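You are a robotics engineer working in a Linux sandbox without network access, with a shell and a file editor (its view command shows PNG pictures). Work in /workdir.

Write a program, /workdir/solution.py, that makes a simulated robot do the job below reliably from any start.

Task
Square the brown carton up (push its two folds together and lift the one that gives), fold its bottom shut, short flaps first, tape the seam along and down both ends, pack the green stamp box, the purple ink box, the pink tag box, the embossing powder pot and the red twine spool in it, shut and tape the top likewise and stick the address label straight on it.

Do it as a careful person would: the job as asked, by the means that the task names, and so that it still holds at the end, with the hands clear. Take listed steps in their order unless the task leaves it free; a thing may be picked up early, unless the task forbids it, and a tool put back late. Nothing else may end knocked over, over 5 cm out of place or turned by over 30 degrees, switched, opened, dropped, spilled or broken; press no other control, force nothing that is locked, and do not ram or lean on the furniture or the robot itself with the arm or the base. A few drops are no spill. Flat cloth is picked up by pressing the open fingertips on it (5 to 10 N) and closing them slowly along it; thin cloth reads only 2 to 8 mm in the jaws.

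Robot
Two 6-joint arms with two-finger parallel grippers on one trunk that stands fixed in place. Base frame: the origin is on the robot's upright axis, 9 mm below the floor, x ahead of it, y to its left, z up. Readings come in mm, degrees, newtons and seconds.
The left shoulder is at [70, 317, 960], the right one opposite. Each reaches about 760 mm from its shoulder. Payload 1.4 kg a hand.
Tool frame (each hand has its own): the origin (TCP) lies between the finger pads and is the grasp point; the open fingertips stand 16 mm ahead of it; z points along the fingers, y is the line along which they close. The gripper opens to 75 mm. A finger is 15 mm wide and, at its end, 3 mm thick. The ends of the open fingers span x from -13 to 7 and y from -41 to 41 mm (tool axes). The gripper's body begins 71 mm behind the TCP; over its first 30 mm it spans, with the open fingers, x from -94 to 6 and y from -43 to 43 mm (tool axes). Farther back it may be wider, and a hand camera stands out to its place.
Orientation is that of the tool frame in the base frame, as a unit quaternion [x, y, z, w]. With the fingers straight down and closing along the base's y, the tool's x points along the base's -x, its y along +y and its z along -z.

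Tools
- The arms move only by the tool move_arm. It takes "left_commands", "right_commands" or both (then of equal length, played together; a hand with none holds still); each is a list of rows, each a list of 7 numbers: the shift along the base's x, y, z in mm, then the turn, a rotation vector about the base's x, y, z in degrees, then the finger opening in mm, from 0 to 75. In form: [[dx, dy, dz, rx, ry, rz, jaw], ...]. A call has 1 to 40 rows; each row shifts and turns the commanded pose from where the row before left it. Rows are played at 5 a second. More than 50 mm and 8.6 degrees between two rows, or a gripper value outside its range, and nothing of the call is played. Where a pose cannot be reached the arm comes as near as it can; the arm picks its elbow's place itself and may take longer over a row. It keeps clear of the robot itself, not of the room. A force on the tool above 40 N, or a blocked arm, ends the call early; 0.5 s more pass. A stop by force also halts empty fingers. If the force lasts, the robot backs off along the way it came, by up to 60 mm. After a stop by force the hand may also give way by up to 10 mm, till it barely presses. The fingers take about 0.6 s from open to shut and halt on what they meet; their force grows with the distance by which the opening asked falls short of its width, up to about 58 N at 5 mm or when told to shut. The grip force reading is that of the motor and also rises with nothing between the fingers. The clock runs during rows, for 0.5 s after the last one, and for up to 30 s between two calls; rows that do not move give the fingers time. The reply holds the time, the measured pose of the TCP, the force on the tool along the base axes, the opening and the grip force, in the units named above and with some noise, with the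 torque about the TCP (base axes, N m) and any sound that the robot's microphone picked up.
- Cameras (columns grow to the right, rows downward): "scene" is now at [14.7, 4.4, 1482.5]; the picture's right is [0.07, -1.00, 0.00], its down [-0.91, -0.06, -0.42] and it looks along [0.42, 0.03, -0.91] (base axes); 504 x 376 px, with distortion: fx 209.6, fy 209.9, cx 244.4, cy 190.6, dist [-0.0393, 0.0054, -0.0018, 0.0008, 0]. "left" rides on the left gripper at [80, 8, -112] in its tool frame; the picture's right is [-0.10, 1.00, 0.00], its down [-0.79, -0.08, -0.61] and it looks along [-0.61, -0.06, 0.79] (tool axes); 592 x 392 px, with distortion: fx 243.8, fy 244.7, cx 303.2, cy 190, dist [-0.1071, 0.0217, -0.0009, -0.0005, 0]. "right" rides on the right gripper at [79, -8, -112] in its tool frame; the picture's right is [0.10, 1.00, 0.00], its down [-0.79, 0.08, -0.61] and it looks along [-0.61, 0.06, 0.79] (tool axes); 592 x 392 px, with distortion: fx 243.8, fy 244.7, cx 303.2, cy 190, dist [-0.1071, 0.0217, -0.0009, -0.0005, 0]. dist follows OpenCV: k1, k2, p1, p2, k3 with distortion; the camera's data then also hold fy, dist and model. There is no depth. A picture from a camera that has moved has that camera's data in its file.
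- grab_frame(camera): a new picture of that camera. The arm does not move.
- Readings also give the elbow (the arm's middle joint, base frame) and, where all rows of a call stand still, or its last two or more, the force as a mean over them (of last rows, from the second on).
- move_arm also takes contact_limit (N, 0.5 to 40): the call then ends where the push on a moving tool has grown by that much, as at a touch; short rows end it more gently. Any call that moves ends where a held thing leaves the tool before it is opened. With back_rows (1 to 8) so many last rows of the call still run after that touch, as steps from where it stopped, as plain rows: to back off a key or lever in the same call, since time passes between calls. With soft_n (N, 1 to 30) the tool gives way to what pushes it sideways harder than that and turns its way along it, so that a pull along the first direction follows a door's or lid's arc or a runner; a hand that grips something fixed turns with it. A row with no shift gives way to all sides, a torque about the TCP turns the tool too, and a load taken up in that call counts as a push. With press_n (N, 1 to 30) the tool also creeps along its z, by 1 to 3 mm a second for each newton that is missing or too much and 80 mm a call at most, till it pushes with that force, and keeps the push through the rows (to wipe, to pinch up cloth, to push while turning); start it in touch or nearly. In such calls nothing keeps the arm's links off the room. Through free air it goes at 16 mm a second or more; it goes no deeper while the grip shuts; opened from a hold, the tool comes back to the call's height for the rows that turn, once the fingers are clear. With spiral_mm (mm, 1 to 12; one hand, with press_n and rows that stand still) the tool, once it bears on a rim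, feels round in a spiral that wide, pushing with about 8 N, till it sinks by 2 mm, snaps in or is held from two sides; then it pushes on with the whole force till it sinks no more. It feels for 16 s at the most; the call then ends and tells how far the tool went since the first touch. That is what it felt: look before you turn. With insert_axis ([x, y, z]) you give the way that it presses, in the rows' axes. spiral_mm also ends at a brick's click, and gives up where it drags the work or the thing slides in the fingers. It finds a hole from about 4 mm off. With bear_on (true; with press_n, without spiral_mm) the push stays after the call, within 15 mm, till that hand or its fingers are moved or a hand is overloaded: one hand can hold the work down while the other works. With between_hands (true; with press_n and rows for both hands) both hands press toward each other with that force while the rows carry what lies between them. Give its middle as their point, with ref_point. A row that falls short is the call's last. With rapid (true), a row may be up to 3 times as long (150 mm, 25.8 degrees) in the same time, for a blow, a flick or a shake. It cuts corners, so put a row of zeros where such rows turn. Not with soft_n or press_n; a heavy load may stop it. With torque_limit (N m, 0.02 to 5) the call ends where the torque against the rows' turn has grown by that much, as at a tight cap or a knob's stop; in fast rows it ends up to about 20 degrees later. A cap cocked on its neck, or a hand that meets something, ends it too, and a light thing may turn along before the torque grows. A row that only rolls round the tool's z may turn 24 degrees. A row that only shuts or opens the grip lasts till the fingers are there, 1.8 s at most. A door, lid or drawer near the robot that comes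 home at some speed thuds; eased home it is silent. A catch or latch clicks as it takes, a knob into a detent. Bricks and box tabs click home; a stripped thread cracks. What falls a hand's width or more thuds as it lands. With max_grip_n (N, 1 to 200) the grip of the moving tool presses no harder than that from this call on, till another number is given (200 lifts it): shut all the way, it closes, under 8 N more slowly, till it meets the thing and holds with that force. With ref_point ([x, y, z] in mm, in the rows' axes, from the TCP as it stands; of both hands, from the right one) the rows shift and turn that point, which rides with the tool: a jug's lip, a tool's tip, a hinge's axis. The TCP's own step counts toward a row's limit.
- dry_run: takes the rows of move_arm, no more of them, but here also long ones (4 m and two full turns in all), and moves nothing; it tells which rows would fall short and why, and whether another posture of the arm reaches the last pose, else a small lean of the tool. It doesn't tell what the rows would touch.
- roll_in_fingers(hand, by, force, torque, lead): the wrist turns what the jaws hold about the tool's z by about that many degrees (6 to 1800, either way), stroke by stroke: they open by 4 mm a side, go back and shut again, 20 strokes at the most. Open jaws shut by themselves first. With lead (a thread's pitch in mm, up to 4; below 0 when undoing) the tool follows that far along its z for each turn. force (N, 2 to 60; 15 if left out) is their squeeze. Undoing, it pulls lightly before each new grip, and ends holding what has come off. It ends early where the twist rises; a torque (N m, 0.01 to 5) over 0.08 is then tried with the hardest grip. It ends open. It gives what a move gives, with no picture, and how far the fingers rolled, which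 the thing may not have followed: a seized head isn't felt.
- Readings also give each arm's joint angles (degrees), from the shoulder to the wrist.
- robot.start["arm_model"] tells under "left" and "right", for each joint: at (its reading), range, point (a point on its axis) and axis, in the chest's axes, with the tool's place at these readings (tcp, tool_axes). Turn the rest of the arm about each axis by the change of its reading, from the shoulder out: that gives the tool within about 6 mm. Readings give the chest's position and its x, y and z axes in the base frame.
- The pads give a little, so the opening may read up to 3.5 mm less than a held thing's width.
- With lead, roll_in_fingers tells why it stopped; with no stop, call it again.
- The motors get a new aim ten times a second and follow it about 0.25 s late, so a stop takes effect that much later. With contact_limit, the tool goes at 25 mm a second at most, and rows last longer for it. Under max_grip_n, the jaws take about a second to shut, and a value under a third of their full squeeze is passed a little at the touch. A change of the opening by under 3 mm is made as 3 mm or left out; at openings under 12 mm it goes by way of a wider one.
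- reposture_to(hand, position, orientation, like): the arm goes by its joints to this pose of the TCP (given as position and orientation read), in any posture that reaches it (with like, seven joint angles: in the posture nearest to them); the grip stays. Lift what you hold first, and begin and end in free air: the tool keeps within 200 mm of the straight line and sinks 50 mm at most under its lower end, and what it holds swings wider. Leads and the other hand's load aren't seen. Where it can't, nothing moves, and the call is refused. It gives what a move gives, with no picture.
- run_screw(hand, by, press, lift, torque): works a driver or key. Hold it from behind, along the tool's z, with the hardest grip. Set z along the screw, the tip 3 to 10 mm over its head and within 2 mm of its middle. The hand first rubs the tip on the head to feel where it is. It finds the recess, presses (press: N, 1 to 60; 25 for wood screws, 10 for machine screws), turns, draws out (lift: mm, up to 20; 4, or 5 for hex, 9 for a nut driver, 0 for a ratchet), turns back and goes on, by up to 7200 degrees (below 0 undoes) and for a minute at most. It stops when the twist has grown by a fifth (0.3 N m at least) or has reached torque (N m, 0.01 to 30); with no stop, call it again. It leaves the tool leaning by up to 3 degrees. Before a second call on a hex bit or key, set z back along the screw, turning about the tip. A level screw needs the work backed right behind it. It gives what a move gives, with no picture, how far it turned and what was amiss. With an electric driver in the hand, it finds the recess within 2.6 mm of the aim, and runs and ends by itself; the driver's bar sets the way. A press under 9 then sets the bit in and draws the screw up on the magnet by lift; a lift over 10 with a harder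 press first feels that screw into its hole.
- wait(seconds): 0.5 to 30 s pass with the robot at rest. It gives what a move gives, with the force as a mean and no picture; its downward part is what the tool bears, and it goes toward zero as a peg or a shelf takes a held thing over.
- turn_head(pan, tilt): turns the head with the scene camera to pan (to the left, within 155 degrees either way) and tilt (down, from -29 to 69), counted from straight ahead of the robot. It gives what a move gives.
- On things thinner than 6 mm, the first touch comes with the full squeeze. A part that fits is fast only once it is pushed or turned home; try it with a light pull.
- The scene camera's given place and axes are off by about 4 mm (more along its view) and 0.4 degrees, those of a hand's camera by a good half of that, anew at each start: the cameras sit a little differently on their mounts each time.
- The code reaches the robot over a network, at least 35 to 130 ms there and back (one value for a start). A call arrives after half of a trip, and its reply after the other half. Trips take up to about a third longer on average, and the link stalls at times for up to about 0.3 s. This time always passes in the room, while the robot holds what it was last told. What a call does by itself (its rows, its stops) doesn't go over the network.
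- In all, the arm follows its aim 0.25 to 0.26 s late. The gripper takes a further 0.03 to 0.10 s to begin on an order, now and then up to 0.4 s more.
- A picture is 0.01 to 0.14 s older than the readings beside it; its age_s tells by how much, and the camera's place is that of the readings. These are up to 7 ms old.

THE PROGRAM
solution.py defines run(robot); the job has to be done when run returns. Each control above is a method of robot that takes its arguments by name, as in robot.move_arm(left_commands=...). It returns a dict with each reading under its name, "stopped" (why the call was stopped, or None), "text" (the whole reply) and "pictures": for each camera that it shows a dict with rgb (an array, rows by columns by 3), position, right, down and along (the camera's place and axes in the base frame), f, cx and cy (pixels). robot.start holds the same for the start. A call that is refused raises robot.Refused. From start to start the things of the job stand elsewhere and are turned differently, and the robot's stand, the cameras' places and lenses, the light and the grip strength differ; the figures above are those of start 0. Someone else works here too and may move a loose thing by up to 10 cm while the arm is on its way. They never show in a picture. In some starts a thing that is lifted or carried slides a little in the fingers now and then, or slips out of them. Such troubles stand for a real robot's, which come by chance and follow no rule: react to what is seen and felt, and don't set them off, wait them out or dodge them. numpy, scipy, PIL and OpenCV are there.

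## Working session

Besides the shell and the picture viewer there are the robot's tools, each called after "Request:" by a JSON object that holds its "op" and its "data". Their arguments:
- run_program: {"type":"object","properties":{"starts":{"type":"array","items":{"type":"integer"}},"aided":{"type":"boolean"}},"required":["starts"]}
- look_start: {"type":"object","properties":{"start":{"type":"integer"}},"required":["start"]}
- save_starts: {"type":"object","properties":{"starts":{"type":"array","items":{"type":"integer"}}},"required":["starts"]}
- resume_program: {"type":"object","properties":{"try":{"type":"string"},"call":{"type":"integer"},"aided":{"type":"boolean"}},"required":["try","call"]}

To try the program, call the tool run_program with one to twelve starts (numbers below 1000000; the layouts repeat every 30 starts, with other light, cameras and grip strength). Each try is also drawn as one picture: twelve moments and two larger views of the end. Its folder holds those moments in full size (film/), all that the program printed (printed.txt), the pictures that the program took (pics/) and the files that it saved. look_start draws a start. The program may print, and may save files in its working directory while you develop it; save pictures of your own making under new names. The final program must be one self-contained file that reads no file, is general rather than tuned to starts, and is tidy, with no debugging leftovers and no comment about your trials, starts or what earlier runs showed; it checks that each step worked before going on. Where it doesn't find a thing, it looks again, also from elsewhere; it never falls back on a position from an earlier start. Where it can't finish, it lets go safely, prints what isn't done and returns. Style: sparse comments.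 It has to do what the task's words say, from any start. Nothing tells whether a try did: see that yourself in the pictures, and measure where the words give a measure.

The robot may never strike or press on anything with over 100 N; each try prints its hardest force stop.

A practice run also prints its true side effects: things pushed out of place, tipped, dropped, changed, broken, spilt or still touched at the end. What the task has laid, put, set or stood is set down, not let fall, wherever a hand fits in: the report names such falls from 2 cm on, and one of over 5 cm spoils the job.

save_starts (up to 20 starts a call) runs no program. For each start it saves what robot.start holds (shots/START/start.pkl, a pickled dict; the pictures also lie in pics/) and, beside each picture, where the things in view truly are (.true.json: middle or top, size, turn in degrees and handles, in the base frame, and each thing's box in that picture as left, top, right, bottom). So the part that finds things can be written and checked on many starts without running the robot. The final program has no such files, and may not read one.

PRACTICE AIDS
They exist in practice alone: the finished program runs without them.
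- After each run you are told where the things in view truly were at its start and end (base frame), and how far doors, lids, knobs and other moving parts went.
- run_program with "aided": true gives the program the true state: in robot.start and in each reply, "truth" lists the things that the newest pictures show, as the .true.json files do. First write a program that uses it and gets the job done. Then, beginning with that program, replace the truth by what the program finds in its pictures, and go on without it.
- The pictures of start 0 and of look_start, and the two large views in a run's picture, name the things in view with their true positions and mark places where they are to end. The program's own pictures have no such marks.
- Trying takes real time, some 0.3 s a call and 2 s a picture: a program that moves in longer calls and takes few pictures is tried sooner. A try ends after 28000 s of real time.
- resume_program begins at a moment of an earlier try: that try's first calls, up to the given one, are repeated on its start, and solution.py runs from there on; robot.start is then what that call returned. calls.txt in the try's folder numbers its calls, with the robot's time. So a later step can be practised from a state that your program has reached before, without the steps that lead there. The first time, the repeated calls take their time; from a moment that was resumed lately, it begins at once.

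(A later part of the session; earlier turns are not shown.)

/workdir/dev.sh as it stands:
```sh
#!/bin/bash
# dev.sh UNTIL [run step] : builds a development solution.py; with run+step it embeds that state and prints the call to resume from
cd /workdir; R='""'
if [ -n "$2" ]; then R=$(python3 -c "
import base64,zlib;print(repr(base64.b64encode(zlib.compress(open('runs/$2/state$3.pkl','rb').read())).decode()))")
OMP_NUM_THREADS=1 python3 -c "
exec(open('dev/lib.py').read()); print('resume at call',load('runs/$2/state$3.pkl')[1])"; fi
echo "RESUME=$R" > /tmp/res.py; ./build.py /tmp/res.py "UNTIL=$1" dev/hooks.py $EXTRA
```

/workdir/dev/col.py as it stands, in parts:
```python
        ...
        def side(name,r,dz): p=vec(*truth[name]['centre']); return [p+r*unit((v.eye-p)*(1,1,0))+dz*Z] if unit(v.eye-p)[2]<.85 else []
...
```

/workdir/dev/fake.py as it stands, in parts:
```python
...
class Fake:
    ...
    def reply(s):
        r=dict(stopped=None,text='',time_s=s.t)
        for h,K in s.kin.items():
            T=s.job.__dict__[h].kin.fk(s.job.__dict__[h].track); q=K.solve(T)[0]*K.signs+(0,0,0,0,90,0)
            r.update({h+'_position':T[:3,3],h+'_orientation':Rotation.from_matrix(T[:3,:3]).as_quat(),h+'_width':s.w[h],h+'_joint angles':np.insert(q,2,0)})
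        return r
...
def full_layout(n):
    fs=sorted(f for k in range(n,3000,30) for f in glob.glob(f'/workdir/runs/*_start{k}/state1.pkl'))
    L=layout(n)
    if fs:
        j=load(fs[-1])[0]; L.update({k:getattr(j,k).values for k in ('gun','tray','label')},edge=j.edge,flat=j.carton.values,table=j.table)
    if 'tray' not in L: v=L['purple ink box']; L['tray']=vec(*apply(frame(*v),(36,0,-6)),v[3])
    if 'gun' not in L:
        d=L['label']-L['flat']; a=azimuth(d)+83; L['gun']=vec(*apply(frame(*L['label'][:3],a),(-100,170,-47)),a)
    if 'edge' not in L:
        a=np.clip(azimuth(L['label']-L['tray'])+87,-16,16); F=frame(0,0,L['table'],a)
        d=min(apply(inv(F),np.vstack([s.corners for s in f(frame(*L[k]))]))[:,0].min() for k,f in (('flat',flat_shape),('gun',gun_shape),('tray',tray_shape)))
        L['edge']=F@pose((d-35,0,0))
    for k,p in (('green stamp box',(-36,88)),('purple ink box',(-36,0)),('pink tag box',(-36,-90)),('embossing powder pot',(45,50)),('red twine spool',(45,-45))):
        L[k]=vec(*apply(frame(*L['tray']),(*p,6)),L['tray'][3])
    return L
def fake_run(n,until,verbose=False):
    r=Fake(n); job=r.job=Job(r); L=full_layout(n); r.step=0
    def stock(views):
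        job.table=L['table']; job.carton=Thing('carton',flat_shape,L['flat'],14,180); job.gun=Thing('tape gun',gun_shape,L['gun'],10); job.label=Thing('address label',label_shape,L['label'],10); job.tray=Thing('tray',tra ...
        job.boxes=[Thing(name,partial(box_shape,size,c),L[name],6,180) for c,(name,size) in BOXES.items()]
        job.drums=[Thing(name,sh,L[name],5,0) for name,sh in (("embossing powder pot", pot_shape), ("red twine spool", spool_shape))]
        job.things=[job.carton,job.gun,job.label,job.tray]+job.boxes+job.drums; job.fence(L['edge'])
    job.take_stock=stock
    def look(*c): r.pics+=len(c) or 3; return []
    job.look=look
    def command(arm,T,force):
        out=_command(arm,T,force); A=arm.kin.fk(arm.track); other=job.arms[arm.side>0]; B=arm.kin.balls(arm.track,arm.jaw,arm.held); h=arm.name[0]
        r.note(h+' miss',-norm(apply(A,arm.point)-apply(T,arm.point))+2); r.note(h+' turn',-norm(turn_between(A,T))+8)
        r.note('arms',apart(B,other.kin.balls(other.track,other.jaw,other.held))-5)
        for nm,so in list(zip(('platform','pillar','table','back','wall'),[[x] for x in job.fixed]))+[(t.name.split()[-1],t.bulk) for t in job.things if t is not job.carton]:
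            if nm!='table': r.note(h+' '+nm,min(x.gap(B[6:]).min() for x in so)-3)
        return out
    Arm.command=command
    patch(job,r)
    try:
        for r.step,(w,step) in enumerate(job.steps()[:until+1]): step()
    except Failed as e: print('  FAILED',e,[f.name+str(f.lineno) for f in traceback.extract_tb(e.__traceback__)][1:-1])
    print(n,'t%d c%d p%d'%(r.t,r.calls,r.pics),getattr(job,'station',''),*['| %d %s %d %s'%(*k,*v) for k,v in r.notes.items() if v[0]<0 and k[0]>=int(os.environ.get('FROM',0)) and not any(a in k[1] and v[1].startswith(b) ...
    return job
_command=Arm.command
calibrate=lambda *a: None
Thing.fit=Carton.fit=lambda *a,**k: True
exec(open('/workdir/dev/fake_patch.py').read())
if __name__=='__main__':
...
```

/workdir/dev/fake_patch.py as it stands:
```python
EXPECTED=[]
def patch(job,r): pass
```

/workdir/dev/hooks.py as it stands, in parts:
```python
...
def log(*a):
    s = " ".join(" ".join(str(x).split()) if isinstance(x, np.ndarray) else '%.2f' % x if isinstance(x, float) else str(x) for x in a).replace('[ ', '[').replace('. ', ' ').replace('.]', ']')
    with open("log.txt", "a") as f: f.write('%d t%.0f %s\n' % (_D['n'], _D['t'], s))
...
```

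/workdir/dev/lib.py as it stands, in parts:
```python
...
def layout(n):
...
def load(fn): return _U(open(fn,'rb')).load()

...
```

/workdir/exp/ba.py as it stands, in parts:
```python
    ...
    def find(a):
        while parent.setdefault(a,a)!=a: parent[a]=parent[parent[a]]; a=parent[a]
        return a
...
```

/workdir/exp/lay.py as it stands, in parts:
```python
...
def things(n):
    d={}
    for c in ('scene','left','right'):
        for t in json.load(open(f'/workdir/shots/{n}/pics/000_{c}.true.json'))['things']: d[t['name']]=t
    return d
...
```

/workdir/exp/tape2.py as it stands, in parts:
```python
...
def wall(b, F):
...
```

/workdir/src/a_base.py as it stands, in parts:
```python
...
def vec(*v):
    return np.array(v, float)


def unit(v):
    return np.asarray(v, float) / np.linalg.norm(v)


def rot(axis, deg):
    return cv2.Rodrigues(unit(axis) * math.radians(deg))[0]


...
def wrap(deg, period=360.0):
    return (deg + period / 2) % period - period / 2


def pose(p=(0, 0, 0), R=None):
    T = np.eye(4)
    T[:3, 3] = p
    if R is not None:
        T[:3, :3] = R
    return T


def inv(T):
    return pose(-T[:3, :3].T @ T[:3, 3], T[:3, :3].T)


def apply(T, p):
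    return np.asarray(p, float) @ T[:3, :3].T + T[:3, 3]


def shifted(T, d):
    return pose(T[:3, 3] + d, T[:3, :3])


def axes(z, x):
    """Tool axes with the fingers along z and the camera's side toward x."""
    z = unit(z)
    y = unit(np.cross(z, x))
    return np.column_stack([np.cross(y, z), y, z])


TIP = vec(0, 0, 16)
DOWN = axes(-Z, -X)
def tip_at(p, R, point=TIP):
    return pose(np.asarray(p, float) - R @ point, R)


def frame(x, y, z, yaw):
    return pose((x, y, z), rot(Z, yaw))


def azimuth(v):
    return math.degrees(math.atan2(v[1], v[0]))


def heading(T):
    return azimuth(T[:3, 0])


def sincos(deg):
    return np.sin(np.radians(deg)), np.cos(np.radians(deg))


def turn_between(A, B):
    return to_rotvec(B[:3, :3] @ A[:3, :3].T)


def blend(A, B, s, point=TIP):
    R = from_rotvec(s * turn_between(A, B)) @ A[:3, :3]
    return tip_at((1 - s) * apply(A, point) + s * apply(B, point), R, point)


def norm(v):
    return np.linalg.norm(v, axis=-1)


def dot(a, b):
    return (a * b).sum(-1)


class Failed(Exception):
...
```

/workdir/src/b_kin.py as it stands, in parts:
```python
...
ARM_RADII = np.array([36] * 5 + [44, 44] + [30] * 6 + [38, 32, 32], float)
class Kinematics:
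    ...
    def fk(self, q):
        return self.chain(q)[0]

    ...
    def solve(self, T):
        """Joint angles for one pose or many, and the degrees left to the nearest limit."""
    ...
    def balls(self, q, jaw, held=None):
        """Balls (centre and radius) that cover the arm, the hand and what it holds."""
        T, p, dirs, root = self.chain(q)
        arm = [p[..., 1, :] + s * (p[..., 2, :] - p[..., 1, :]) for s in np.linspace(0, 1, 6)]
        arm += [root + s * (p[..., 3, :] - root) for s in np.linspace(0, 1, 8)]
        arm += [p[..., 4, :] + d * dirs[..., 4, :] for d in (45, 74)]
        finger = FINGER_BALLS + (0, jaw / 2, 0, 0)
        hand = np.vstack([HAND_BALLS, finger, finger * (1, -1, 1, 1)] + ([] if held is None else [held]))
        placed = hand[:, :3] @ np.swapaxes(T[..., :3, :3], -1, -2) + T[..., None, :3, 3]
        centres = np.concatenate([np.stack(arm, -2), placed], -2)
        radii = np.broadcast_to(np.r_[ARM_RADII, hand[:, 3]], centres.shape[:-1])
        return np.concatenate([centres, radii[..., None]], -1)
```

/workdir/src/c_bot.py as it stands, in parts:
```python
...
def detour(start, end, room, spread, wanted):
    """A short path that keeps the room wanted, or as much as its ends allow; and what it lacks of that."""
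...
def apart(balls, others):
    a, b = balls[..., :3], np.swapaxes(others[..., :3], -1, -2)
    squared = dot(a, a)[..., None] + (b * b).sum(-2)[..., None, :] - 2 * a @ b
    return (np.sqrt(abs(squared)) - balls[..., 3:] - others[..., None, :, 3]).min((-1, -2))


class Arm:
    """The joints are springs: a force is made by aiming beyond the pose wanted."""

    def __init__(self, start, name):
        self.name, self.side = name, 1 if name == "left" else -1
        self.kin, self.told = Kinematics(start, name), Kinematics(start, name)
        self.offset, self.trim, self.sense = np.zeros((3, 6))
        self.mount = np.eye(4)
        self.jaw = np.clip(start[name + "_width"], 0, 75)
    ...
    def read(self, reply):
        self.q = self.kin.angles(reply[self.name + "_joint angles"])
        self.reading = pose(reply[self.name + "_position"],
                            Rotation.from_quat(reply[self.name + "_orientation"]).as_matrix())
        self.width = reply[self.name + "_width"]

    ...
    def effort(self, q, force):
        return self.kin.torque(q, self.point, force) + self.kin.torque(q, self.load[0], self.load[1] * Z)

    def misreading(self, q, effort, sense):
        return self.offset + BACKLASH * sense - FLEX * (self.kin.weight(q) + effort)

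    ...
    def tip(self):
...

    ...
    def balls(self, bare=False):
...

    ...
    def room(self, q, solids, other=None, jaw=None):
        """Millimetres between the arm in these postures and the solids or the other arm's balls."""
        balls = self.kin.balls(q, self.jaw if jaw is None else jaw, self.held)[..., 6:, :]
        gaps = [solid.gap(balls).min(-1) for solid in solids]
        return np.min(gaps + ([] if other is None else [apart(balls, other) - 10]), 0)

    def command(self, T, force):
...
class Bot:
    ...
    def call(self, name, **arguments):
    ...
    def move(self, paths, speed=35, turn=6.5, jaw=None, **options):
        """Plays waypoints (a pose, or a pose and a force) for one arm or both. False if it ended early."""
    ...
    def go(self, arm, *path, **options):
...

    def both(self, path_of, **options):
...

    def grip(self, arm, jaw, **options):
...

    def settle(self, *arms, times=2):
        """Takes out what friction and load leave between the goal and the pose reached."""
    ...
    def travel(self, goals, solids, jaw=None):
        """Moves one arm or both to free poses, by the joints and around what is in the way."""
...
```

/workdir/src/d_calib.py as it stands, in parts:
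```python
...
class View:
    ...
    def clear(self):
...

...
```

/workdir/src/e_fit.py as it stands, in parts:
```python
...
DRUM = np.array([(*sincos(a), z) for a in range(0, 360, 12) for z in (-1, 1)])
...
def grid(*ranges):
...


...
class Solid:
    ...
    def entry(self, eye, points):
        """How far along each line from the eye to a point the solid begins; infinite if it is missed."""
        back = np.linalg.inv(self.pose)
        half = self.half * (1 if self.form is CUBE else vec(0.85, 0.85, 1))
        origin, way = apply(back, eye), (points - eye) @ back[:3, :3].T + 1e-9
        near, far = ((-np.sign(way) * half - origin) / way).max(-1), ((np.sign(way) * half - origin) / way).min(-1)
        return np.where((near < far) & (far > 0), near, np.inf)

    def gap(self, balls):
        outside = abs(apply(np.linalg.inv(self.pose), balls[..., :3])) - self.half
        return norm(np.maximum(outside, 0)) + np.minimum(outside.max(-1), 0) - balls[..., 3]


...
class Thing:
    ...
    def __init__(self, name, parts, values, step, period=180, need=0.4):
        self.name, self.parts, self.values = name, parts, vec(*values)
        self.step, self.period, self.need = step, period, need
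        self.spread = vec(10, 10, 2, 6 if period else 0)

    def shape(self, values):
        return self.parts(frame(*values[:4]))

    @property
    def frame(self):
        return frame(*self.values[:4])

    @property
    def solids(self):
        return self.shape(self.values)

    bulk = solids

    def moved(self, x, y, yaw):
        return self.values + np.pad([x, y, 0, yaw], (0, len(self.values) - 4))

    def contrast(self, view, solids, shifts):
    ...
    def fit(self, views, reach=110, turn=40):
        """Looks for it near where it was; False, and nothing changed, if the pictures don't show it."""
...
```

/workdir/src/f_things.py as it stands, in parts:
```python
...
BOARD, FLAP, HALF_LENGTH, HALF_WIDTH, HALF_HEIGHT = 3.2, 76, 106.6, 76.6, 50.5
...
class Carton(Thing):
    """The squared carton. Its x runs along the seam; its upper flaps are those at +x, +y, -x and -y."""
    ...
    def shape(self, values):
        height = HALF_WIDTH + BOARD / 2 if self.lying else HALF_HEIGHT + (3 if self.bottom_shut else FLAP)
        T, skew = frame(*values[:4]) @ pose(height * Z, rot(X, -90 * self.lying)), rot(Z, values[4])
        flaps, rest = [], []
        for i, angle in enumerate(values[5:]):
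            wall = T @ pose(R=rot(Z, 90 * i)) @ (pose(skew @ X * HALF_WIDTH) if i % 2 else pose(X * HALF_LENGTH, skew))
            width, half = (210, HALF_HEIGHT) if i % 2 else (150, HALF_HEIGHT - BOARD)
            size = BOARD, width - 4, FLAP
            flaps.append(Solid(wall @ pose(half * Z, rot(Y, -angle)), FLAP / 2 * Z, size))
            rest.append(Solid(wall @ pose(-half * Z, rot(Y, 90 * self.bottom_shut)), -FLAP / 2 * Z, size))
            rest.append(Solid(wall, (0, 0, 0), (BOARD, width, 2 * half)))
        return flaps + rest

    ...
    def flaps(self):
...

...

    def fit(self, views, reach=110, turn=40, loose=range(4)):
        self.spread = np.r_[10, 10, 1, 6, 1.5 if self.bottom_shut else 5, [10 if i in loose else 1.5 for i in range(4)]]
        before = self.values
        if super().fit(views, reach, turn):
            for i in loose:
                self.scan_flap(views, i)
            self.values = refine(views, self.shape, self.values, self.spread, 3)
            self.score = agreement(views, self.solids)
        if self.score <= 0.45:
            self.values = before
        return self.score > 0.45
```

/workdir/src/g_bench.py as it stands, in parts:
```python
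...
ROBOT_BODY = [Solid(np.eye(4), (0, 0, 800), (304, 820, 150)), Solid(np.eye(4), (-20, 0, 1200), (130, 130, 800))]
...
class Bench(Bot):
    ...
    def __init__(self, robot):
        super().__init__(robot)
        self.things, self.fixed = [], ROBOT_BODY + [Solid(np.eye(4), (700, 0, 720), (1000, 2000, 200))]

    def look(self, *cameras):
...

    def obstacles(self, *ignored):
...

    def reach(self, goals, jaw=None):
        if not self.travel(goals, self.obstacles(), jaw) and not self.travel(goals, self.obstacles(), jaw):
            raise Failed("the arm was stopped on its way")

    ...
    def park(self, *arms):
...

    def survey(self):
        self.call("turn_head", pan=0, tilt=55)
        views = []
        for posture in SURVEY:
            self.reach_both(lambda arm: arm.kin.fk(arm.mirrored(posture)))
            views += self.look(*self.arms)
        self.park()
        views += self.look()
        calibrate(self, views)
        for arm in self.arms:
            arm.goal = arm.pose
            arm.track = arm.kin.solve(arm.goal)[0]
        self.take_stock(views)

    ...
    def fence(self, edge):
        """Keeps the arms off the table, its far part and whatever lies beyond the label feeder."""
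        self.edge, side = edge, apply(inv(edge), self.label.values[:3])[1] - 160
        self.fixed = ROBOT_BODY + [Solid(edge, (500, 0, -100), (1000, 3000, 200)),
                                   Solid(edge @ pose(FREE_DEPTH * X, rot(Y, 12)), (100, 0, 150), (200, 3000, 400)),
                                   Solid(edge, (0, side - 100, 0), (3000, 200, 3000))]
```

```bash
cd /workdir && python3 - <<'E'
s=open('src/a_base.py').read()
s=s.replace('''    return pose((x, y, z), rot(Z, yaw))
''','''    s, c = sincos(yaw)
    entries = np.broadcast_arrays(c, -s, 0, x, s, c, 0, y, 0, 0, 1, z, 0, 0, 0, 1)
    return np.stack(entries, -1).reshape(entries[0].shape + (4, 4))


def turned(T, deg):
    return T @ pose(R=rot(Z, deg))
''')
s=s.replace('''def shifted(T, d):''','''def carried(T, balls):
    """Balls (centre and radius) as placed by one frame or many."""
    centres = balls[:, :3] @ np.swapaxes(T[..., :3, :3], -1, -2) + T[..., None, :3, 3]
    return np.concatenate([centres, 0 * centres[..., :1] + balls[:, 3:]], -1)


def shifted(T, d):''')
open('src/a_base.py','w').write(s)
s=open('src/b_kin.py').read()
a=s.index('        placed = hand[')
s=s[:a]+'''        arm = np.stack(arm, -2)
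        return np.concatenate([np.concatenate([arm, 0 * arm[..., :1] + ARM_RADII[:, None]], -1), carried(T, hand)], -2)


'''
open('src/b_kin.py','w').write(s)
s=open('src/e_fit.py').read()
s=s.replace('''        outside = abs(apply(np.linalg.inv(self.pose), balls[..., :3])) - self.half
''','''        local = abs(apply(inv(self.pose), balls[..., :3]))
        if self.form is DRUM:
            local[..., 0], local[..., 1] = norm(local[..., :2]), 0
        outside = local - self.half
''').replace("back = np.linalg.inv(self.pose)","back = inv(self.pose)")
open('src/e_fit.py','w').write(s)
s=open('src/c_bot.py').read()
s=s.replace('''class Arm:''','''def clearance(balls, solids):
    return np.min([solid.gap(balls).min(-1) for solid in solids], 0)


class Arm:''',1)
s=s.replace('''        gaps = [solid.gap(balls).min(-1) for solid in solids]
        return np.min(gaps + ([] if other is None else [apart(balls, other) - 10]), 0)
''','''        return np.minimum(clearance(balls, solids), np.inf if other is None else apart(balls, other) - 10)
''')
open('src/c_bot.py','w').write(s)
s=open('src/g_bench.py').read()
s=s.replace('''        self.things, self.fixed = [], ROBOT_BODY + [Solid(np.eye(4), (700, 0, 720), (1000, 2000, 200))]
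''','''        self.things, self.fixed, self.top = [], ROBOT_BODY, Solid(np.eye(4), (700, 0, 720), (1000, 2000, 200))
''')
s=s.replace('''        if not self.travel(goals, self.obstacles(), jaw) and not self.travel(goals, self.obstacles(), jaw):
''','''        if not any(self.travel(goals, self.obstacles() + [self.top], jaw) for _ in range(2)):
''')
s=s.replace('''        self.fixed = ROBOT_BODY + [Solid(edge, (500, 0, -100), (1000, 3000, 200)),
                                   Solid''','''        self.top = Solid(edge, (500, 0, -100), (1000, 3000, 200))
        self.fixed = ROBOT_BODY + [Solid''')
s=s.replace('''    def survey(self):''','''    def find(self, thing, *cameras, **options):
        """Finds a thing again; if it isn't seen near its place, with the arms out of the way and the head turned."""
        if thing.fit(self.look(*cameras), **options):
            return
        self.both(lambda arm: [shifted(arm.goal, 70 * Z)], speed=20)
        self.park()
        for pan in 0, 25, -25:
            self.call("turn_head", pan=pan, tilt=55)
            views = self.look()
            self.call("turn_head", pan=0, tilt=55)
            if thing.fit(views, 200, 180):
                return
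        raise Failed(f"the {thing.name} is not to be seen")

    def approach(self, thing, hover, *cameras, jaw=0):
        """Brings the hands near a thing, and follows it if it turns out to lie elsewhere."""
        for _ in range(4):
            before = thing.frame
            self.reach(hover(), jaw)
            self.find(thing, *cameras)
            if norm((thing.frame - before)[:2, 3]) < 12 and norm(turn_between(before, thing.frame)) < 6:
                return
        raise Failed(f"the {thing.name} does not stay in place")

    def depth(self, points):
        return apply(inv(self.edge), points[..., :3])[..., 0]

    def survey(self):''')
open('src/g_bench.py','w').write(s)
E
cat > src/h_square.py <<'E'
# ---------------------------------------------------------------- handling the carton

FOLD = 180
FLAT_RIM = np.vstack([grid((-126, 126), range(-180, 181, 30), [10], [6]), grid(range(-100, 101, 25), (-180, 180), [10], [6])])
FLAT_FOLDS = grid([0], (-FOLD, FOLD), [0], [0])


def lack(room, wanted):
    return np.maximum(wanted - room, 0) ** 2


def leaning(arm, y, z, lean=35):
    return tip_at((0, y, z), rot(X, -arm.side * lean) @ DOWN)


def slanted(az, pitch):
    """Fingers pointing along az and down by pitch, the camera above them."""
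    return rot(Z, az) @ rot(Y, pitch - 90) @ DOWN


def level(arm, az, dip):
    """Fingers pointing along az and down by dip, one above the other, the camera on the arm's inner side."""
    return rot(Z, az) @ axes(rot(Y, dip) @ X, -arm.side * Y)


def against(arm, p, normal):
    """The fingertips on an upright wall."""
    bearing = arm.bearing(p)
    inward = np.interp(-arm.side * wrap(azimuth(normal) - bearing), (-10, 55, 125), (12, 32, 68))
    return tip_at(p, level(arm, bearing - arm.side * inward, 13))


class Handling(Bench):
    def choose_station(self):
        """The work place: near both arms, with room to turn the carton; its x halves the angle between the arms."""
        spots = grid(range(380, 600, 5), range(-200, 360, 5), [self.table + 10], [134])
        cost = lack(clearance(spots[:, None], self.obstacles(self.carton)), 30) + lack(self.depth(spots), 125)
        x, y, z, _ = spots[(cost + norm(spots[:, :2] - (455, 15)) ** 2 / 100).argmin()]
        self.station = frame(x, y, z, np.mean([arm.bearing((x, y)) for arm in self.arms]))

    def across(self):
        """The carton's frame with y along its length and x away from the robot."""
        F = turned(self.carton.frame, 90)
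        return F if F[:3, 0] @ self.station[:3, 0] > 0 else turned(F, 180)

    def slide_at(self, F):
        """How far the left fold is to travel while the carton opens."""
        return np.clip(75 - dot(self.station[:3, 3] - F[..., :3, 3], F[..., :3, 1]), 0, 130)

    def lay_out(self):
        """Drags the flat carton to where both hands have room at its folds."""
        def frames(places):
            return frame(places[..., 0], places[..., 1], self.table, places[..., 2])

        def room(places):
            F = frames(places)
            return np.minimum(clearance(carried(F, FLAT_RIM), solids), self.depth(F[..., :3, 3]) - 60)

        solids, (x, y, _) = self.obstacles(self.carton), self.station[:3, 3]
        for _ in range(8):
            here = vec(*self.carton.values[:2], wrap(self.carton.values[3] + 90))
            places = np.vstack([here, grid(x + np.arange(-90, 70, 15), y + np.arange(-140, 210, 7), range(-24, 33, 4))])
            F, wanted = frames(places), np.where(np.arange(len(places)), 12, 4)
            tube = F[:, :3, 3] + (75 - self.slide_at(F))[:, None] * F[:, :3, 1]
            cost = (norm(tube - self.station[:3, 3]) / 20) ** 2 + ((places[:, 2] - heading(self.station)) / 6) ** 2
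            cost += lack(room(places), wanted - 6) + lack(self.depth(carried(F, FLAT_FOLDS)).min(-1) - 60, wanted)
            for arm in self.arms:
                q, margin = arm.kin.solve(F @ leaning(arm, arm.side * (FOLD + 6), 2))
                cost += lack(arm.room(q, solids, jaw=0), wanted) + lack(2 * margin, wanted + 4)
            if cost[0] < cost.min() + 10:
                return
            path = detour(here, places[cost.argmin()], room, vec(30, 30, 8), 10)[0]
            self.drag(frames(path[:1 + math.ceil(20 / (1 + abs(path[-1, 2] - here[2]) // 55))]))
        raise Failed("the flat carton does not slide into place")

    def drag(self, path):
        def press(arm, F, up=0):
            p = apply(F, arm.side * spot + (11 + up) * Z)
            return tip_at(p, slanted(arm.bearing(p), 78))

        def stroke(arm):
            poses = [press(arm, F) for F in path]
            pulls = [2.5 * unit(apply(B, TIP) - apply(A, TIP) + 1e-3) for A, B in zip(poses, poses[1:])]
            return [(T, pull - 6 * Z) for T, pull in zip(poses[:1] + poses + poses[-1:], [0] + pulls + [pulls[-1], 0])]

        flat = self.carton
        spot = rot(Z, heading(self.station) - heading(path[len(path) // 2])) @ (100 * Y)
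        self.approach(flat, lambda: {arm: press(arm, turned(flat.frame, 90), 60) for arm in self.arms})
        if norm(flat.values[:2] - path[0][:2, 3]) < 12:
            self.both(lambda arm: [press(arm, path[0])], speed=15)
            self.both(stroke, speed=10)
            self.both(lambda arm: [press(arm, path[-1]), press(arm, path[-1], 90)], speed=20)
            flat.values = vec(*path[-1][:3, 3], heading(path[-1]) - 90)
            self.find(flat)

    def pinch_folds(self, F, height):
        """Sets the left tip on the table and the right one a little higher, against the folds; gives the table's height."""
        def at(arm, out, z, force=0):
            down = 3 * Z if arm is self.left and force else 0
            return F @ leaning(arm, arm.side * (FOLD + 3 + out), z), -arm.side * force * F[:3, 1] - down

        self.both(lambda arm: [at(arm, 7, 15)], speed=15)
        self.settle(*self.arms, times=1)
        self.both(lambda arm: [(at(arm, 7, 0)[0], -3 * Z)] * 2, speed=5)
        floor = {arm: arm.tip[2] - self.table for arm in self.arms}
        aim = {self.left: floor[self.left], self.right: floor[self.right] + height}
        for _ in range(6):
            self.both(lambda arm: [at(arm, 6, floor[arm]), at(arm, 6, aim[arm])] + [at(arm, 0, aim[arm], f) for f in (0.1, 1.5, 3)], speed=3)
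            miss = self.right.tip[2] - self.table - floor[self.right] - height
            log("  pinch", vec(*floor.values()), miss, apply(inv(F), self.left.tip), apply(inv(F), self.right.tip))
            if abs(miss) < 0.7:
                break
            aim[self.right] -= np.clip(miss, -3, 3)
        return floor

    def raise_fold(self, height):
        """Pushes the folds together, lifts the one that gives and bends the creases past square."""
        def hands(angle, squeeze):
            s, c = sincos(angle)
            shift = slide * (1 - max(c, 0))
            inward, around = np.interp(angle, (30, 75, 90, 100, 140), (0, 5, 6, 10, 4)), np.interp(angle, (10, 50), (0, 3.5))
            push = vec(0, squeeze + inward * c + around * s, around * c - inward * s)
            brace = vec(0, -push[1] - min(shift / 4, 2), -3)
            return {left: (F @ leaning(left, ends[0] - shift, floor[left], np.interp(angle, (40, 90), (35, 45))), F[:3, :3] @ brace),
                    right: (F @ leaning(right, ends[1] + 150 * (1 - c) - shift, floor[right] + height - 5 + 150 * s,
                                        np.interp(angle, (90, 140), (35, 25))), F[:3, :3] @ push)}

        def play(stages, arms=self.arms):
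            self.move({arm: [hands(*stage)[arm] for stage in stages] for arm in arms})
            log("  raise", stages[-1], apply(inv(F), left.tip), apply(inv(F), right.tip))
            return norm(left.tip - right.tip)

        left, right = self.arms
        self.approach(self.carton, lambda: {arm: self.across() @ leaning(arm, arm.side * (FOLD + 10), 60) for arm in self.arms})
        F = self.across()
        F[2, 3] = self.table
        floor, slide = self.pinch_folds(F, height), self.slide_at(F)
        ends = [apply(inv(F), arm.tip)[1] for arm in self.arms]
        start = list(np.linspace((2, 5), (8.5, 26), 9))
        rise = [(a, np.interp(a, (10, 14, 20, 40, 60), (20, 12, 6, 2, 0.5))) for a in (*range(10, 30, 2), *range(30, 91, 4))]
        opened = ends[0] - ends[1] > 359 and play(start) > 345 and 315 < play(rise[:15]) < 350
        if opened:
            play(rise[15:])
            play([(92, 0), (96, 0)], [right])
            self.go(left, *[F @ leaning(left, ends[0] - slide + out, up, 45) for out, up in ((0, 5), (15, 40), (85, 150), (130, 220))], speed=25)
            play([(a, 0) for a in (*range(100, 149, 4), 148)], [right])
            play([(a, 0) for a in range(140, 95, -6)], [right])
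            self.go(right, shifted(right.goal, 10 * (Z - 2 * F[:3, 1])), shifted(right.goal, 60 * (Z - F[:3, 1])), speed=10)
            self.replace_carton(Carton((*apply(F, (0, ends[0] - slide - 108, 0)), heading(F) - 90)))
        else:
            for arm in self.arms:
                arm.goal = arm.pose
            self.both(lambda arm: [arm.goal, shifted(arm.goal, 80 * Z)], speed=12)
        self.find(self.carton)
        return opened

    def replace_carton(self, carton):
        self.things[self.things.index(self.carton)] = carton
        self.carton = carton

    def square(self):
        self.choose_station()
        for height in 6.5, 7.5, 5.5, 6.5, 8.2, 4.8:
            self.lay_out()
            if self.raise_fold(height):
                return
        raise Failed("the fold does not rise")

    def clamp(self, half, path_of, force=5):
        """Presses a fingertip on each of two opposite walls and carries the point between them through some frames."""
        def at(arm, F, out=0, up=0, f=0):
            inward = -arm.side * F[:3, 1]
            return against(arm, F[:3, 3] - (half + 2 + out) * inward + up * Z, inward), f * inward

        self.approach(self.carton, lambda: {arm: at(arm, path_of()[0], 45, 25)[0] for arm in self.arms}, "scene")
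        path = path_of()
        self.both(lambda arm: [at(arm, path[0], 14)], speed=18)
        self.both(lambda arm: [at(arm, path[0], f=f) for f in (0, 1.5, 3, force)], speed=5)
        self.both(lambda arm: [at(arm, F, f=force) for F in path], speed=11, turn=3.2)
        log("  clamp", *[apply(inv(path[-1]), arm.tip) for arm in self.arms])
        self.both(lambda arm: [at(arm, path[-1], f=f) for f in (force, 3, 1.5, 0)] + [at(arm, path[-1], 20), at(arm, path[-1], 45, 25)], speed=12)

    def roll(self, grip, edge, beyond):
        """Tips the carton over its far edge, so that its middle, that far beyond the edge, ends at the station."""
        def path():
            A, B = self.across() @ pose(edge * X), self.station @ pose(-beyond * X)
            return [blend(A, B, min(a / 40, 1), 0 * X) @ pose(rot(Y, a) @ vec(grip[0] - edge, 0, grip[1])) for a in range(0, 91, 5)]

        self.clamp(HALF_LENGTH + BOARD / 2, path)
        self.carton.values[:5] = *self.station[:3, 3], heading(self.station) + 90, 0

    def stand_up(self):
        self.roll((-36, 88), 125, 78)
        self.carton.lying = False
        self.find(self.carton)

    def face(self, seam, place=None, slack=(10, 3.5)):
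        """Turns and slides the standing carton till its seam has this heading and its middle this place."""
        def path():
            now = carton.values[3]
            left = seam - now
            start = wrap(now - heading(self.station) + np.clip(left, -90, 90) / 2, 90) - np.clip(left, -90, 90) / 2
            start = start if abs(start) <= 50 else wrap(start, 90)
            self.planned = np.clip(start + left, -50, 50) - start
            A = frame(*carton.values[:2], carton.rim - 24, heading(self.station) + start)
            B = frame(*place[:2], carton.rim - 24, heading(A) + self.planned)
            return [A] + [shifted(blend(A, B, s), 3 * Z) for s in np.linspace(0, 1, 9)] + [B]

        carton, place = self.carton, self.station[:3, 3] if place is None else place
        for _ in range(7):
            if norm(carton.values[:2] - place[:2]) < slack[0] and abs(seam - carton.values[3]) < slack[1]:
                return
            on_ends = abs(wrap(heading(path()[0]) - carton.values[3], 180)) > 45
            self.clamp((HALF_LENGTH if on_ends else HALF_WIDTH) + BOARD / 2, path)
            carton.values[:4] = *place[:2], self.table, carton.values[3] + self.planned
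            self.find(carton, "scene")
        raise Failed("the carton does not turn into place")

    def rim_frame(self):
        F = self.across()
        F[2, 3] = self.carton.rim
        return F

    def flap_toward(self, way):
        return round((azimuth(way) - self.carton.values[3]) / 90) % 4

    def fold_short_flaps(self):
        def at(arm, angle, off=0, force=0):
            s, c = sincos(angle)
            F, normal = self.rim_frame(), vec(0, arm.side * c, s)
            p = vec(-6, arm.side * (104 - 55 * s), 55 * c - 3) + (4 + off) * normal
            return F @ tip_at(p, rot(X, -15 * arm.side) @ rot(Y, -16) @ DOWN), -force * F[:3, :3] @ normal

        def now(arm):
            return self.carton.flaps[self.flap_toward(arm.side * self.station[:3, 1])]

        def stroke(arm):
            there = [at(arm, a, 0, np.interp(a - now(arm), (0, 45), (0, 4.5))) for a in np.linspace(now(arm), 130, 14)]
            return there + there[-1:] + [at(arm, a, 0, (a - 65) / 18) for a in (115, 100, 85, 65)]

        for _ in range(3):
            self.face_robot()
            self.approach(self.carton, lambda: {arm: at(arm, now(arm), 35)[0] for arm in self.arms}, "scene")
            self.both(lambda arm: [at(arm, now(arm), 8)] + stroke(arm), speed=14)
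            self.both(lambda arm: [shifted(arm.goal, 80 * Z + 60 * arm.side * self.station[:3, 1])], speed=25)
            self.carton.flaps[::2] = 67
            self.find(self.carton, loose=range(4))
            if self.carton.flaps[::2].min() > 57:
                return
        raise Failed("the short flaps do not stay folded")

    def face_robot(self):
        yaw = self.carton.values[3]
        self.face(yaw + wrap(heading(self.station) + 90 - yaw, 180), slack=(25, 8))

    def fold_long_flap(self, far):
        """Presses the flap's corner down with the right hand's flank; True if it went down."""
        def at(angle, up=0, force=0):
            s, c = sincos(angle)
            r = np.interp(angle, (50, 90), (76, 70))
            p = (76 - r * s, -105, r * c + 9 + up) if far else (r * s - 88, -105, r * c + 11 + up)
            return F @ tip_at(p, level(right, 70, 12), right.point), -force * Z

        right, F = self.right, self.rim_frame()
        i = self.flap_toward(F[:3, 0] * (1 if far else -1))
        now, right.point = self.carton.flaps[i], TIP - (22 if far else 30) * Z
        self.reach({right: at(now, 30)[0]}, 0)
        self.go(right, at(now, 8), at(now), at(now, 0, 7),
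                *[at(a, 0, np.interp(a, (0, 15, 40, 70), (7, 10, 10, 6))) for a in np.linspace(now, 90, 18)], speed=10)
        down = right.tip[2] < self.carton.rim + 35
        log("  long", apply(inv(F), right.tip))
        self.go(right, *[at(a, 4) for a in np.linspace(90, 30, 8)], at(20, 35), speed=15)
        right.point, self.carton.flaps[i] = TIP, 42 if down else now
        return down

    def fold_flaps(self):
        def holder(z):
            F, (s, _) = self.rim_frame(), sincos(carton.flaps)
            gap = FLAP / 2 * (s[2] - s[0]) * carton.frame[:3, 0]
            return shifted(F @ tip_at((-28, 0, z), slanted(0, 72)), gap)

        carton, left = self.carton, self.left
        self.fold_short_flaps()
        for _ in range(4):
            self.face_robot()
            far = self.flap_toward(self.station[:3, 0])
            if carton.flaps[far] < 32:
                self.approach(carton, lambda: {left: holder(110), self.right: self.rim_frame() @ tip_at((60, -170, 125), level(self.right, 70, 12))})
                self.go(left, holder(45), speed=20, jaw=75)
                self.settle(left)
                self.go(left, (holder(-8), -3 * Z), speed=10)
                log("  holder", apply(inv(self.rim_frame()), left.tip))
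                done = self.fold_long_flap(True)
                self.go(left, holder(110), shifted(holder(130), 150 * self.station[:3, 1]), speed=18)
            if carton.flaps[far] >= 32:
                self.find(carton, loose=range(4))
                self.fold_long_flap(False)
            self.find(carton, loose=range(4))
            if carton.flaps[1::2].min() >= 32:
                return
        raise Failed("the long flaps do not stay folded")


E
cat > src/z_job.py <<'E'
class Job(Handling):
    def steps(self):
        return [("look at the bench", self.survey),
                ("square the carton up", self.square),
                ("stand it bottom up", self.stand_up),
                ("fold its bottom shut", self.fold_flaps)]
E
python3 - <<'E'
s=open('/workdir/src/f_things.py').read()
s=s.replace('''    @property
    def bulk(self):''','''    @property
    def rim(self):
        return self.values[2] + 2 * HALF_HEIGHT + (4 if self.bottom_shut else FLAP)

    @property
    def bulk(self):''').replace("(3 if self.bottom_shut","(4 if self.bottom_shut").replace("loose=range(4)):","loose=()):")
open('/workdir/src/f_things.py','w').write(s)
s=open('/workdir/dev/fake.py').read()
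a=s.index("    fs=sorted("); b=s.index("    if 'tray' not in L")
s=s[:a]+'''    L=layout(n); f=f'/workdir/dev/cache/L{n}.pkl'
    if os.path.exists(f): L.update(pickle.load(open(f,'rb')))
'''+s[b:]
s=s.replace("        L[k]=vec(*apply(frame(*L['tray'])","        if k not in L: L[k]=vec(*apply(frame(*L['tray'])")
s=s.replace("('platform','pillar','table','back','wall')","('platform','pillar','back','wall')").replace("getattr(job,'station','')","vec(*job.station[:2,3],heading(job.station)).round(),*INFO").replace("r.step=0\n","r.step=0; INFO.clear()\n").replace("_command=Arm.command","_command=Arm.command; INFO=[]\nlog=lambda *a: None")
open('/workdir/dev/fake.py','w').write(s)
open('/workdir/dev/fake_patch.py','w').write('''EXPECTED=[]
def patch(job,r):
    d=job.drag
    def drag(p): INFO.append('drag%d,%d,%d'%(*(p[-1]-p[0])[:2,3],heading(p[-1])-heading(p[0]))); d(p)
    job.drag=drag
    f=job.pinch_folds
    def pinch(F,h): INFO.append('flat%d,%d,%d s%d'%(*F[:2,3],heading(F),job.slide_at(F))); return f(F,h)
    job.pinch_folds=pinch
''')
E
OMP_NUM_THREADS=1 python3 dev/t12.py 4 5 17 18 21 26 7 1 3 8 12 16 22 25 | grep -c red; cat > dev/fk.sh <<'E'
#!/bin/bash
cd /workdir; export OMP_NUM_THREADS=1; U=$1; shift; L=${@:-$(seq 0 29)}
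echo $L | xargs -n 3 -P 2 python3 dev/fake.py $U 2>&1
E
chmod +x dev/fk.sh; time FROM=1 dev/fk.sh 3
```

```text
14
3 t151 c57 p68 [455.  15.   1.] drag-64,51,5 flat410,22,-4 s78
4 t155 c58 p68 [455.  15.   1.] drag66,17,0 flat470,36,7 s93
5 t152 c57 p68 [455.  15.   1.] drag-56,-1,-15 flat410,29,-12 s79 | 1 l turn -4 raise_fold145
0 t156 c58 p68 [405. 100.  10.] drag-116,-164,-24 flat375,37,-4 s10 | 1 l turn -5 raise_fold145 | 1 r turn -10 drag91 | 1 r gun -7 drag91
1 t156 c58 p68 [450.  55.   5.] drag-73,5,-26 flat450,139,-7 s130 | 1 l turn -7 raise_fold145 | 1 r turn -5 drag91 | 2 l turn -1 approach75
2 t161 c59 p68 [455.  10.   1.] drag-18,232,9 flat425,178,3 s130 | 1 l turn -2 raise_fold145 | 1 l tray -15 play129 | 1 l box -20 play129 | 3 l turn 0 fold_flaps294
6 t155 c58 p68 [440.  70.   7.] drag-141,-1,3 flat380,147,7 s130 | 1 l pot -1 pinch_folds108 | 1 r turn -2 drag91 | 1 r gun -3 pinch_folds108
7 t167 c62 p74 [425. 150.  14.] drag-78,-39,-53 drag-78,-39,-53 flat365,199,12 s130 | 1 r turn -41 drag91 | 1 r gun -2 pinch_folds108 | 2 l platform -23 clamp179
8 t158 c58 p68 [455.  15.   1.] drag-16,107,-37 flat440,50,15 s112 | 1 l pot -7 play129
9 t280 c109 p98 [450.   5.   0.] drag40,23,1 flat510,-23,0 s47 flat510,-23,0 s47 flat510,-23,0 s47 flat510,-23,0 s47 flat510,-23,0 s47 flat510,-23,0 s47 | 3 l turn 0 fold_flaps294
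10 t152 c57 p68 [445.  70.   6.] drag-116,7,-9 flat370,126,-4 s125 | 1 l turn -1 raise_fold145 | 1 r gun -4 pinch_folds108
11 t151 c57 p68 [455.  15.   1.] drag-99,24,-9 flat365,1,3 s67 | 1 r gun -4 pinch_folds108
12 t155 c58 p68 [455.  75.   7.] drag-77,8,-5 flat410,138,3 s130
13 t155 c58 p68 [475.  25.   2.] drag-73,32,-12 flat460,130,0 s130 | 1 l turn -1 raise_fold145 | 1 r turn 0 drag90
14 t155 c57 p68 [455.  20.   2.] drag-95,-8,-43 flat365,48,-20 s70 | 1 l turn -10 raise_fold145 | 1 r gun -1 pinch_folds108 | 2 l turn -3 approach75 | 2 r platform -15 clamp177
15 t151 c57 p68 [455.  15.   1.] drag-71,24,1 flat410,8,-4 s64 | 1 r gun -4 pinch_folds108
16 t156 c58 p68 [430. -40.  -4.] drag-30,18,30 flat430,-124,15 s0 | 1 l spool -9 play129 | 3 l turn -2 fold_flaps294
17 t157 c58 p68 [470.  75.   7.] drag155,10,19 flat485,117,7 s114 | 1 r turn -2 play129
18 t155 c58 p68 [455. -90.  -8.] drag80,-13,0 flat440,-132,-4 s32 | 3 l turn -9 fold_flaps294
19 t153 c57 p68 [425.  80.   8.] drag17,28,-8 flat365,129,-24 s95 | 1 l turn -17 raise_fold145 | 1 r gun 0 pinch_folds108 | 2 l turn -8 approach75 | 2 r platform -25 clamp177
20 t154 c57 p68 [435.  60.   6.] drag-77,-15,-54 flat375,123,-24 s108 | 1 l turn -17 raise_fold145 | 2 l turn -10 approach75 | 2 r platform -18 clamp177
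21 t204 c78 p80 [475. -55.  -5.] drag96,20,7 flat490,-90,0 s40 flat490,-90,0 s40 flat490,-90,0 s40 | 1 r gun 0 pinch_folds108 | 3 l turn -8 fold_flaps294
22 t174 c65 p80 [450.  15.   1.] drag-114,-88,-44 drag12,6,-31 drag28,3,-28 flat435,78,-15 s130 | 1 l turn -10 raise_fold145 | 1 r turn -3 drag91 | 1 r gun 0 pinch_folds108 | 2 l turn -3 approach75 | 3 l turn 0 fold_flaps294
23 t154 c58 p68 [390. 100.  10.] drag-113,2,-15 flat330,149,7 s130 | 1 l pot 0 pinch_folds108 | 1 r gun -4 pinch_folds108 | 2 l platform -33 clamp177
24 t158 c59 p68 [470.  15.   1.] drag-101,-160,4 flat440,-76,12 s0 | 1 r gun -8 drag91 | 3 l turn 0 fold_flaps294
25 t156 c58 p68 [450. 120.  11.] drag-52,-15,-22 flat435,204,0 s130 | 1 l turn -8 raise_fold145 | 1 r turn -13 drag90 | 2 l turn -2 approach75 | 3 r turn 0 fold_short_flaps245
26 t152 c57 p68 [455.  25.   2.] drag-7,31,-10 flat410,81,-12 s120 | 1 l turn -5 raise_fold145
27 t161 c59 p68 [500. -80.  -7.] drag35,251,18 flat455,102,7 s130 | 1 l tray -14 play129 | 1 l box -19 drag91 | 1 l pot -25 play129 | 1 l spool -17 play129 | 3 l turn -16 fold_flaps294
28 t151 c57 p68 [430. -30.  -3.] drag-126,30,-3 flat355,-51,-4 s48 | 2 r platform -5 clamp179 | 3 l turn 0 fold_flaps294
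29 t155 c58 p68 [415. 100.   9.] drag-57,-18,-34 flat370,156,-4 s127 | 1 l turn -3 raise_fold145 | 2 l platform -1 clamp179
real	2m49.084s
user	5m4.856s
sys	0m6.031s
```

```bash
cd /workdir && python3 - <<'E'
s=open('src/h_square.py').read()
s=s.replace("self.obstacles(self.carton)), 30) + lack(self.depth(spots), 125)\n","self.obstacles(self.carton)), 25)\n        cost += lack(self.depth(spots), 125) + lack(spots[:, 0], 440)\n")
s=s.replace('''                cost += lack(arm.room(q, solids, jaw=0), wanted) + lack(2 * margin, wanted + 4)
''','''                cost += lack(arm.room(q, solids, jaw=0), wanted) + lack(2 * margin, wanted + 4)
                cost += lack((tube + 110 * arm.side * F[:, :3, 1])[:, 0] - 375, wanted)
''').replace("(100 * Y)","(92 * Y)")
open('src/h_square.py','w').write(s)
s=open('dev/fake.py').read()
s=s.replace("T=s.job.__dict__[h].kin.fk(s.job.__dict__[h].track);","a=s.job.__dict__[h]; T=a.kin.fk(a.track-a.misreading(a.track,a.effort(a.track,a.force),a.sense));")
open('dev/fake.py','w').write(s)
s=open('dev/fake_patch.py').read().replace("EXPECTED=[]","EXPECTED=[('l turn','raise_fold'),('turn','approach'),('turn','drag')]")
open('dev/fake_patch.py','w').write(s)
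E
FROM=1 dev/fk.sh 3 0 6 9 10 11 14 && ./dev.sh 3
```

```text
0 t154 c57 p68 [440. 125.  12.] drag-96,-125,-28 flat395,76,-7 s20 | 3 r turn 0 fold_short_flaps247
6 t150 c56 p68 [440.  65.   6.] drag-96,-6,-8 flat425,142,-4 s130 | 1 r gun -2 pinch_folds110
9 t150 c57 p68 [450.  10.   1.] drag40,21,1 flat510,-25,0 s40
10 t151 c56 p68 [445.  65.   6.] drag-71,16,-17 flat415,135,-12 s130 | 1 l tray -5 pinch_folds106 | 1 l box -5 pinch_folds106 | 1 r gun -2 pinch_folds106
11 t149 c56 p68 [455.  15.   1.] drag-39,31,-25 flat425,8,-12 s61 | 1 r gun -2 pinch_folds110
14 t155 c57 p68 [455.  15.   1.] drag-65,-174,-47 flat395,-118,-24 s0
```

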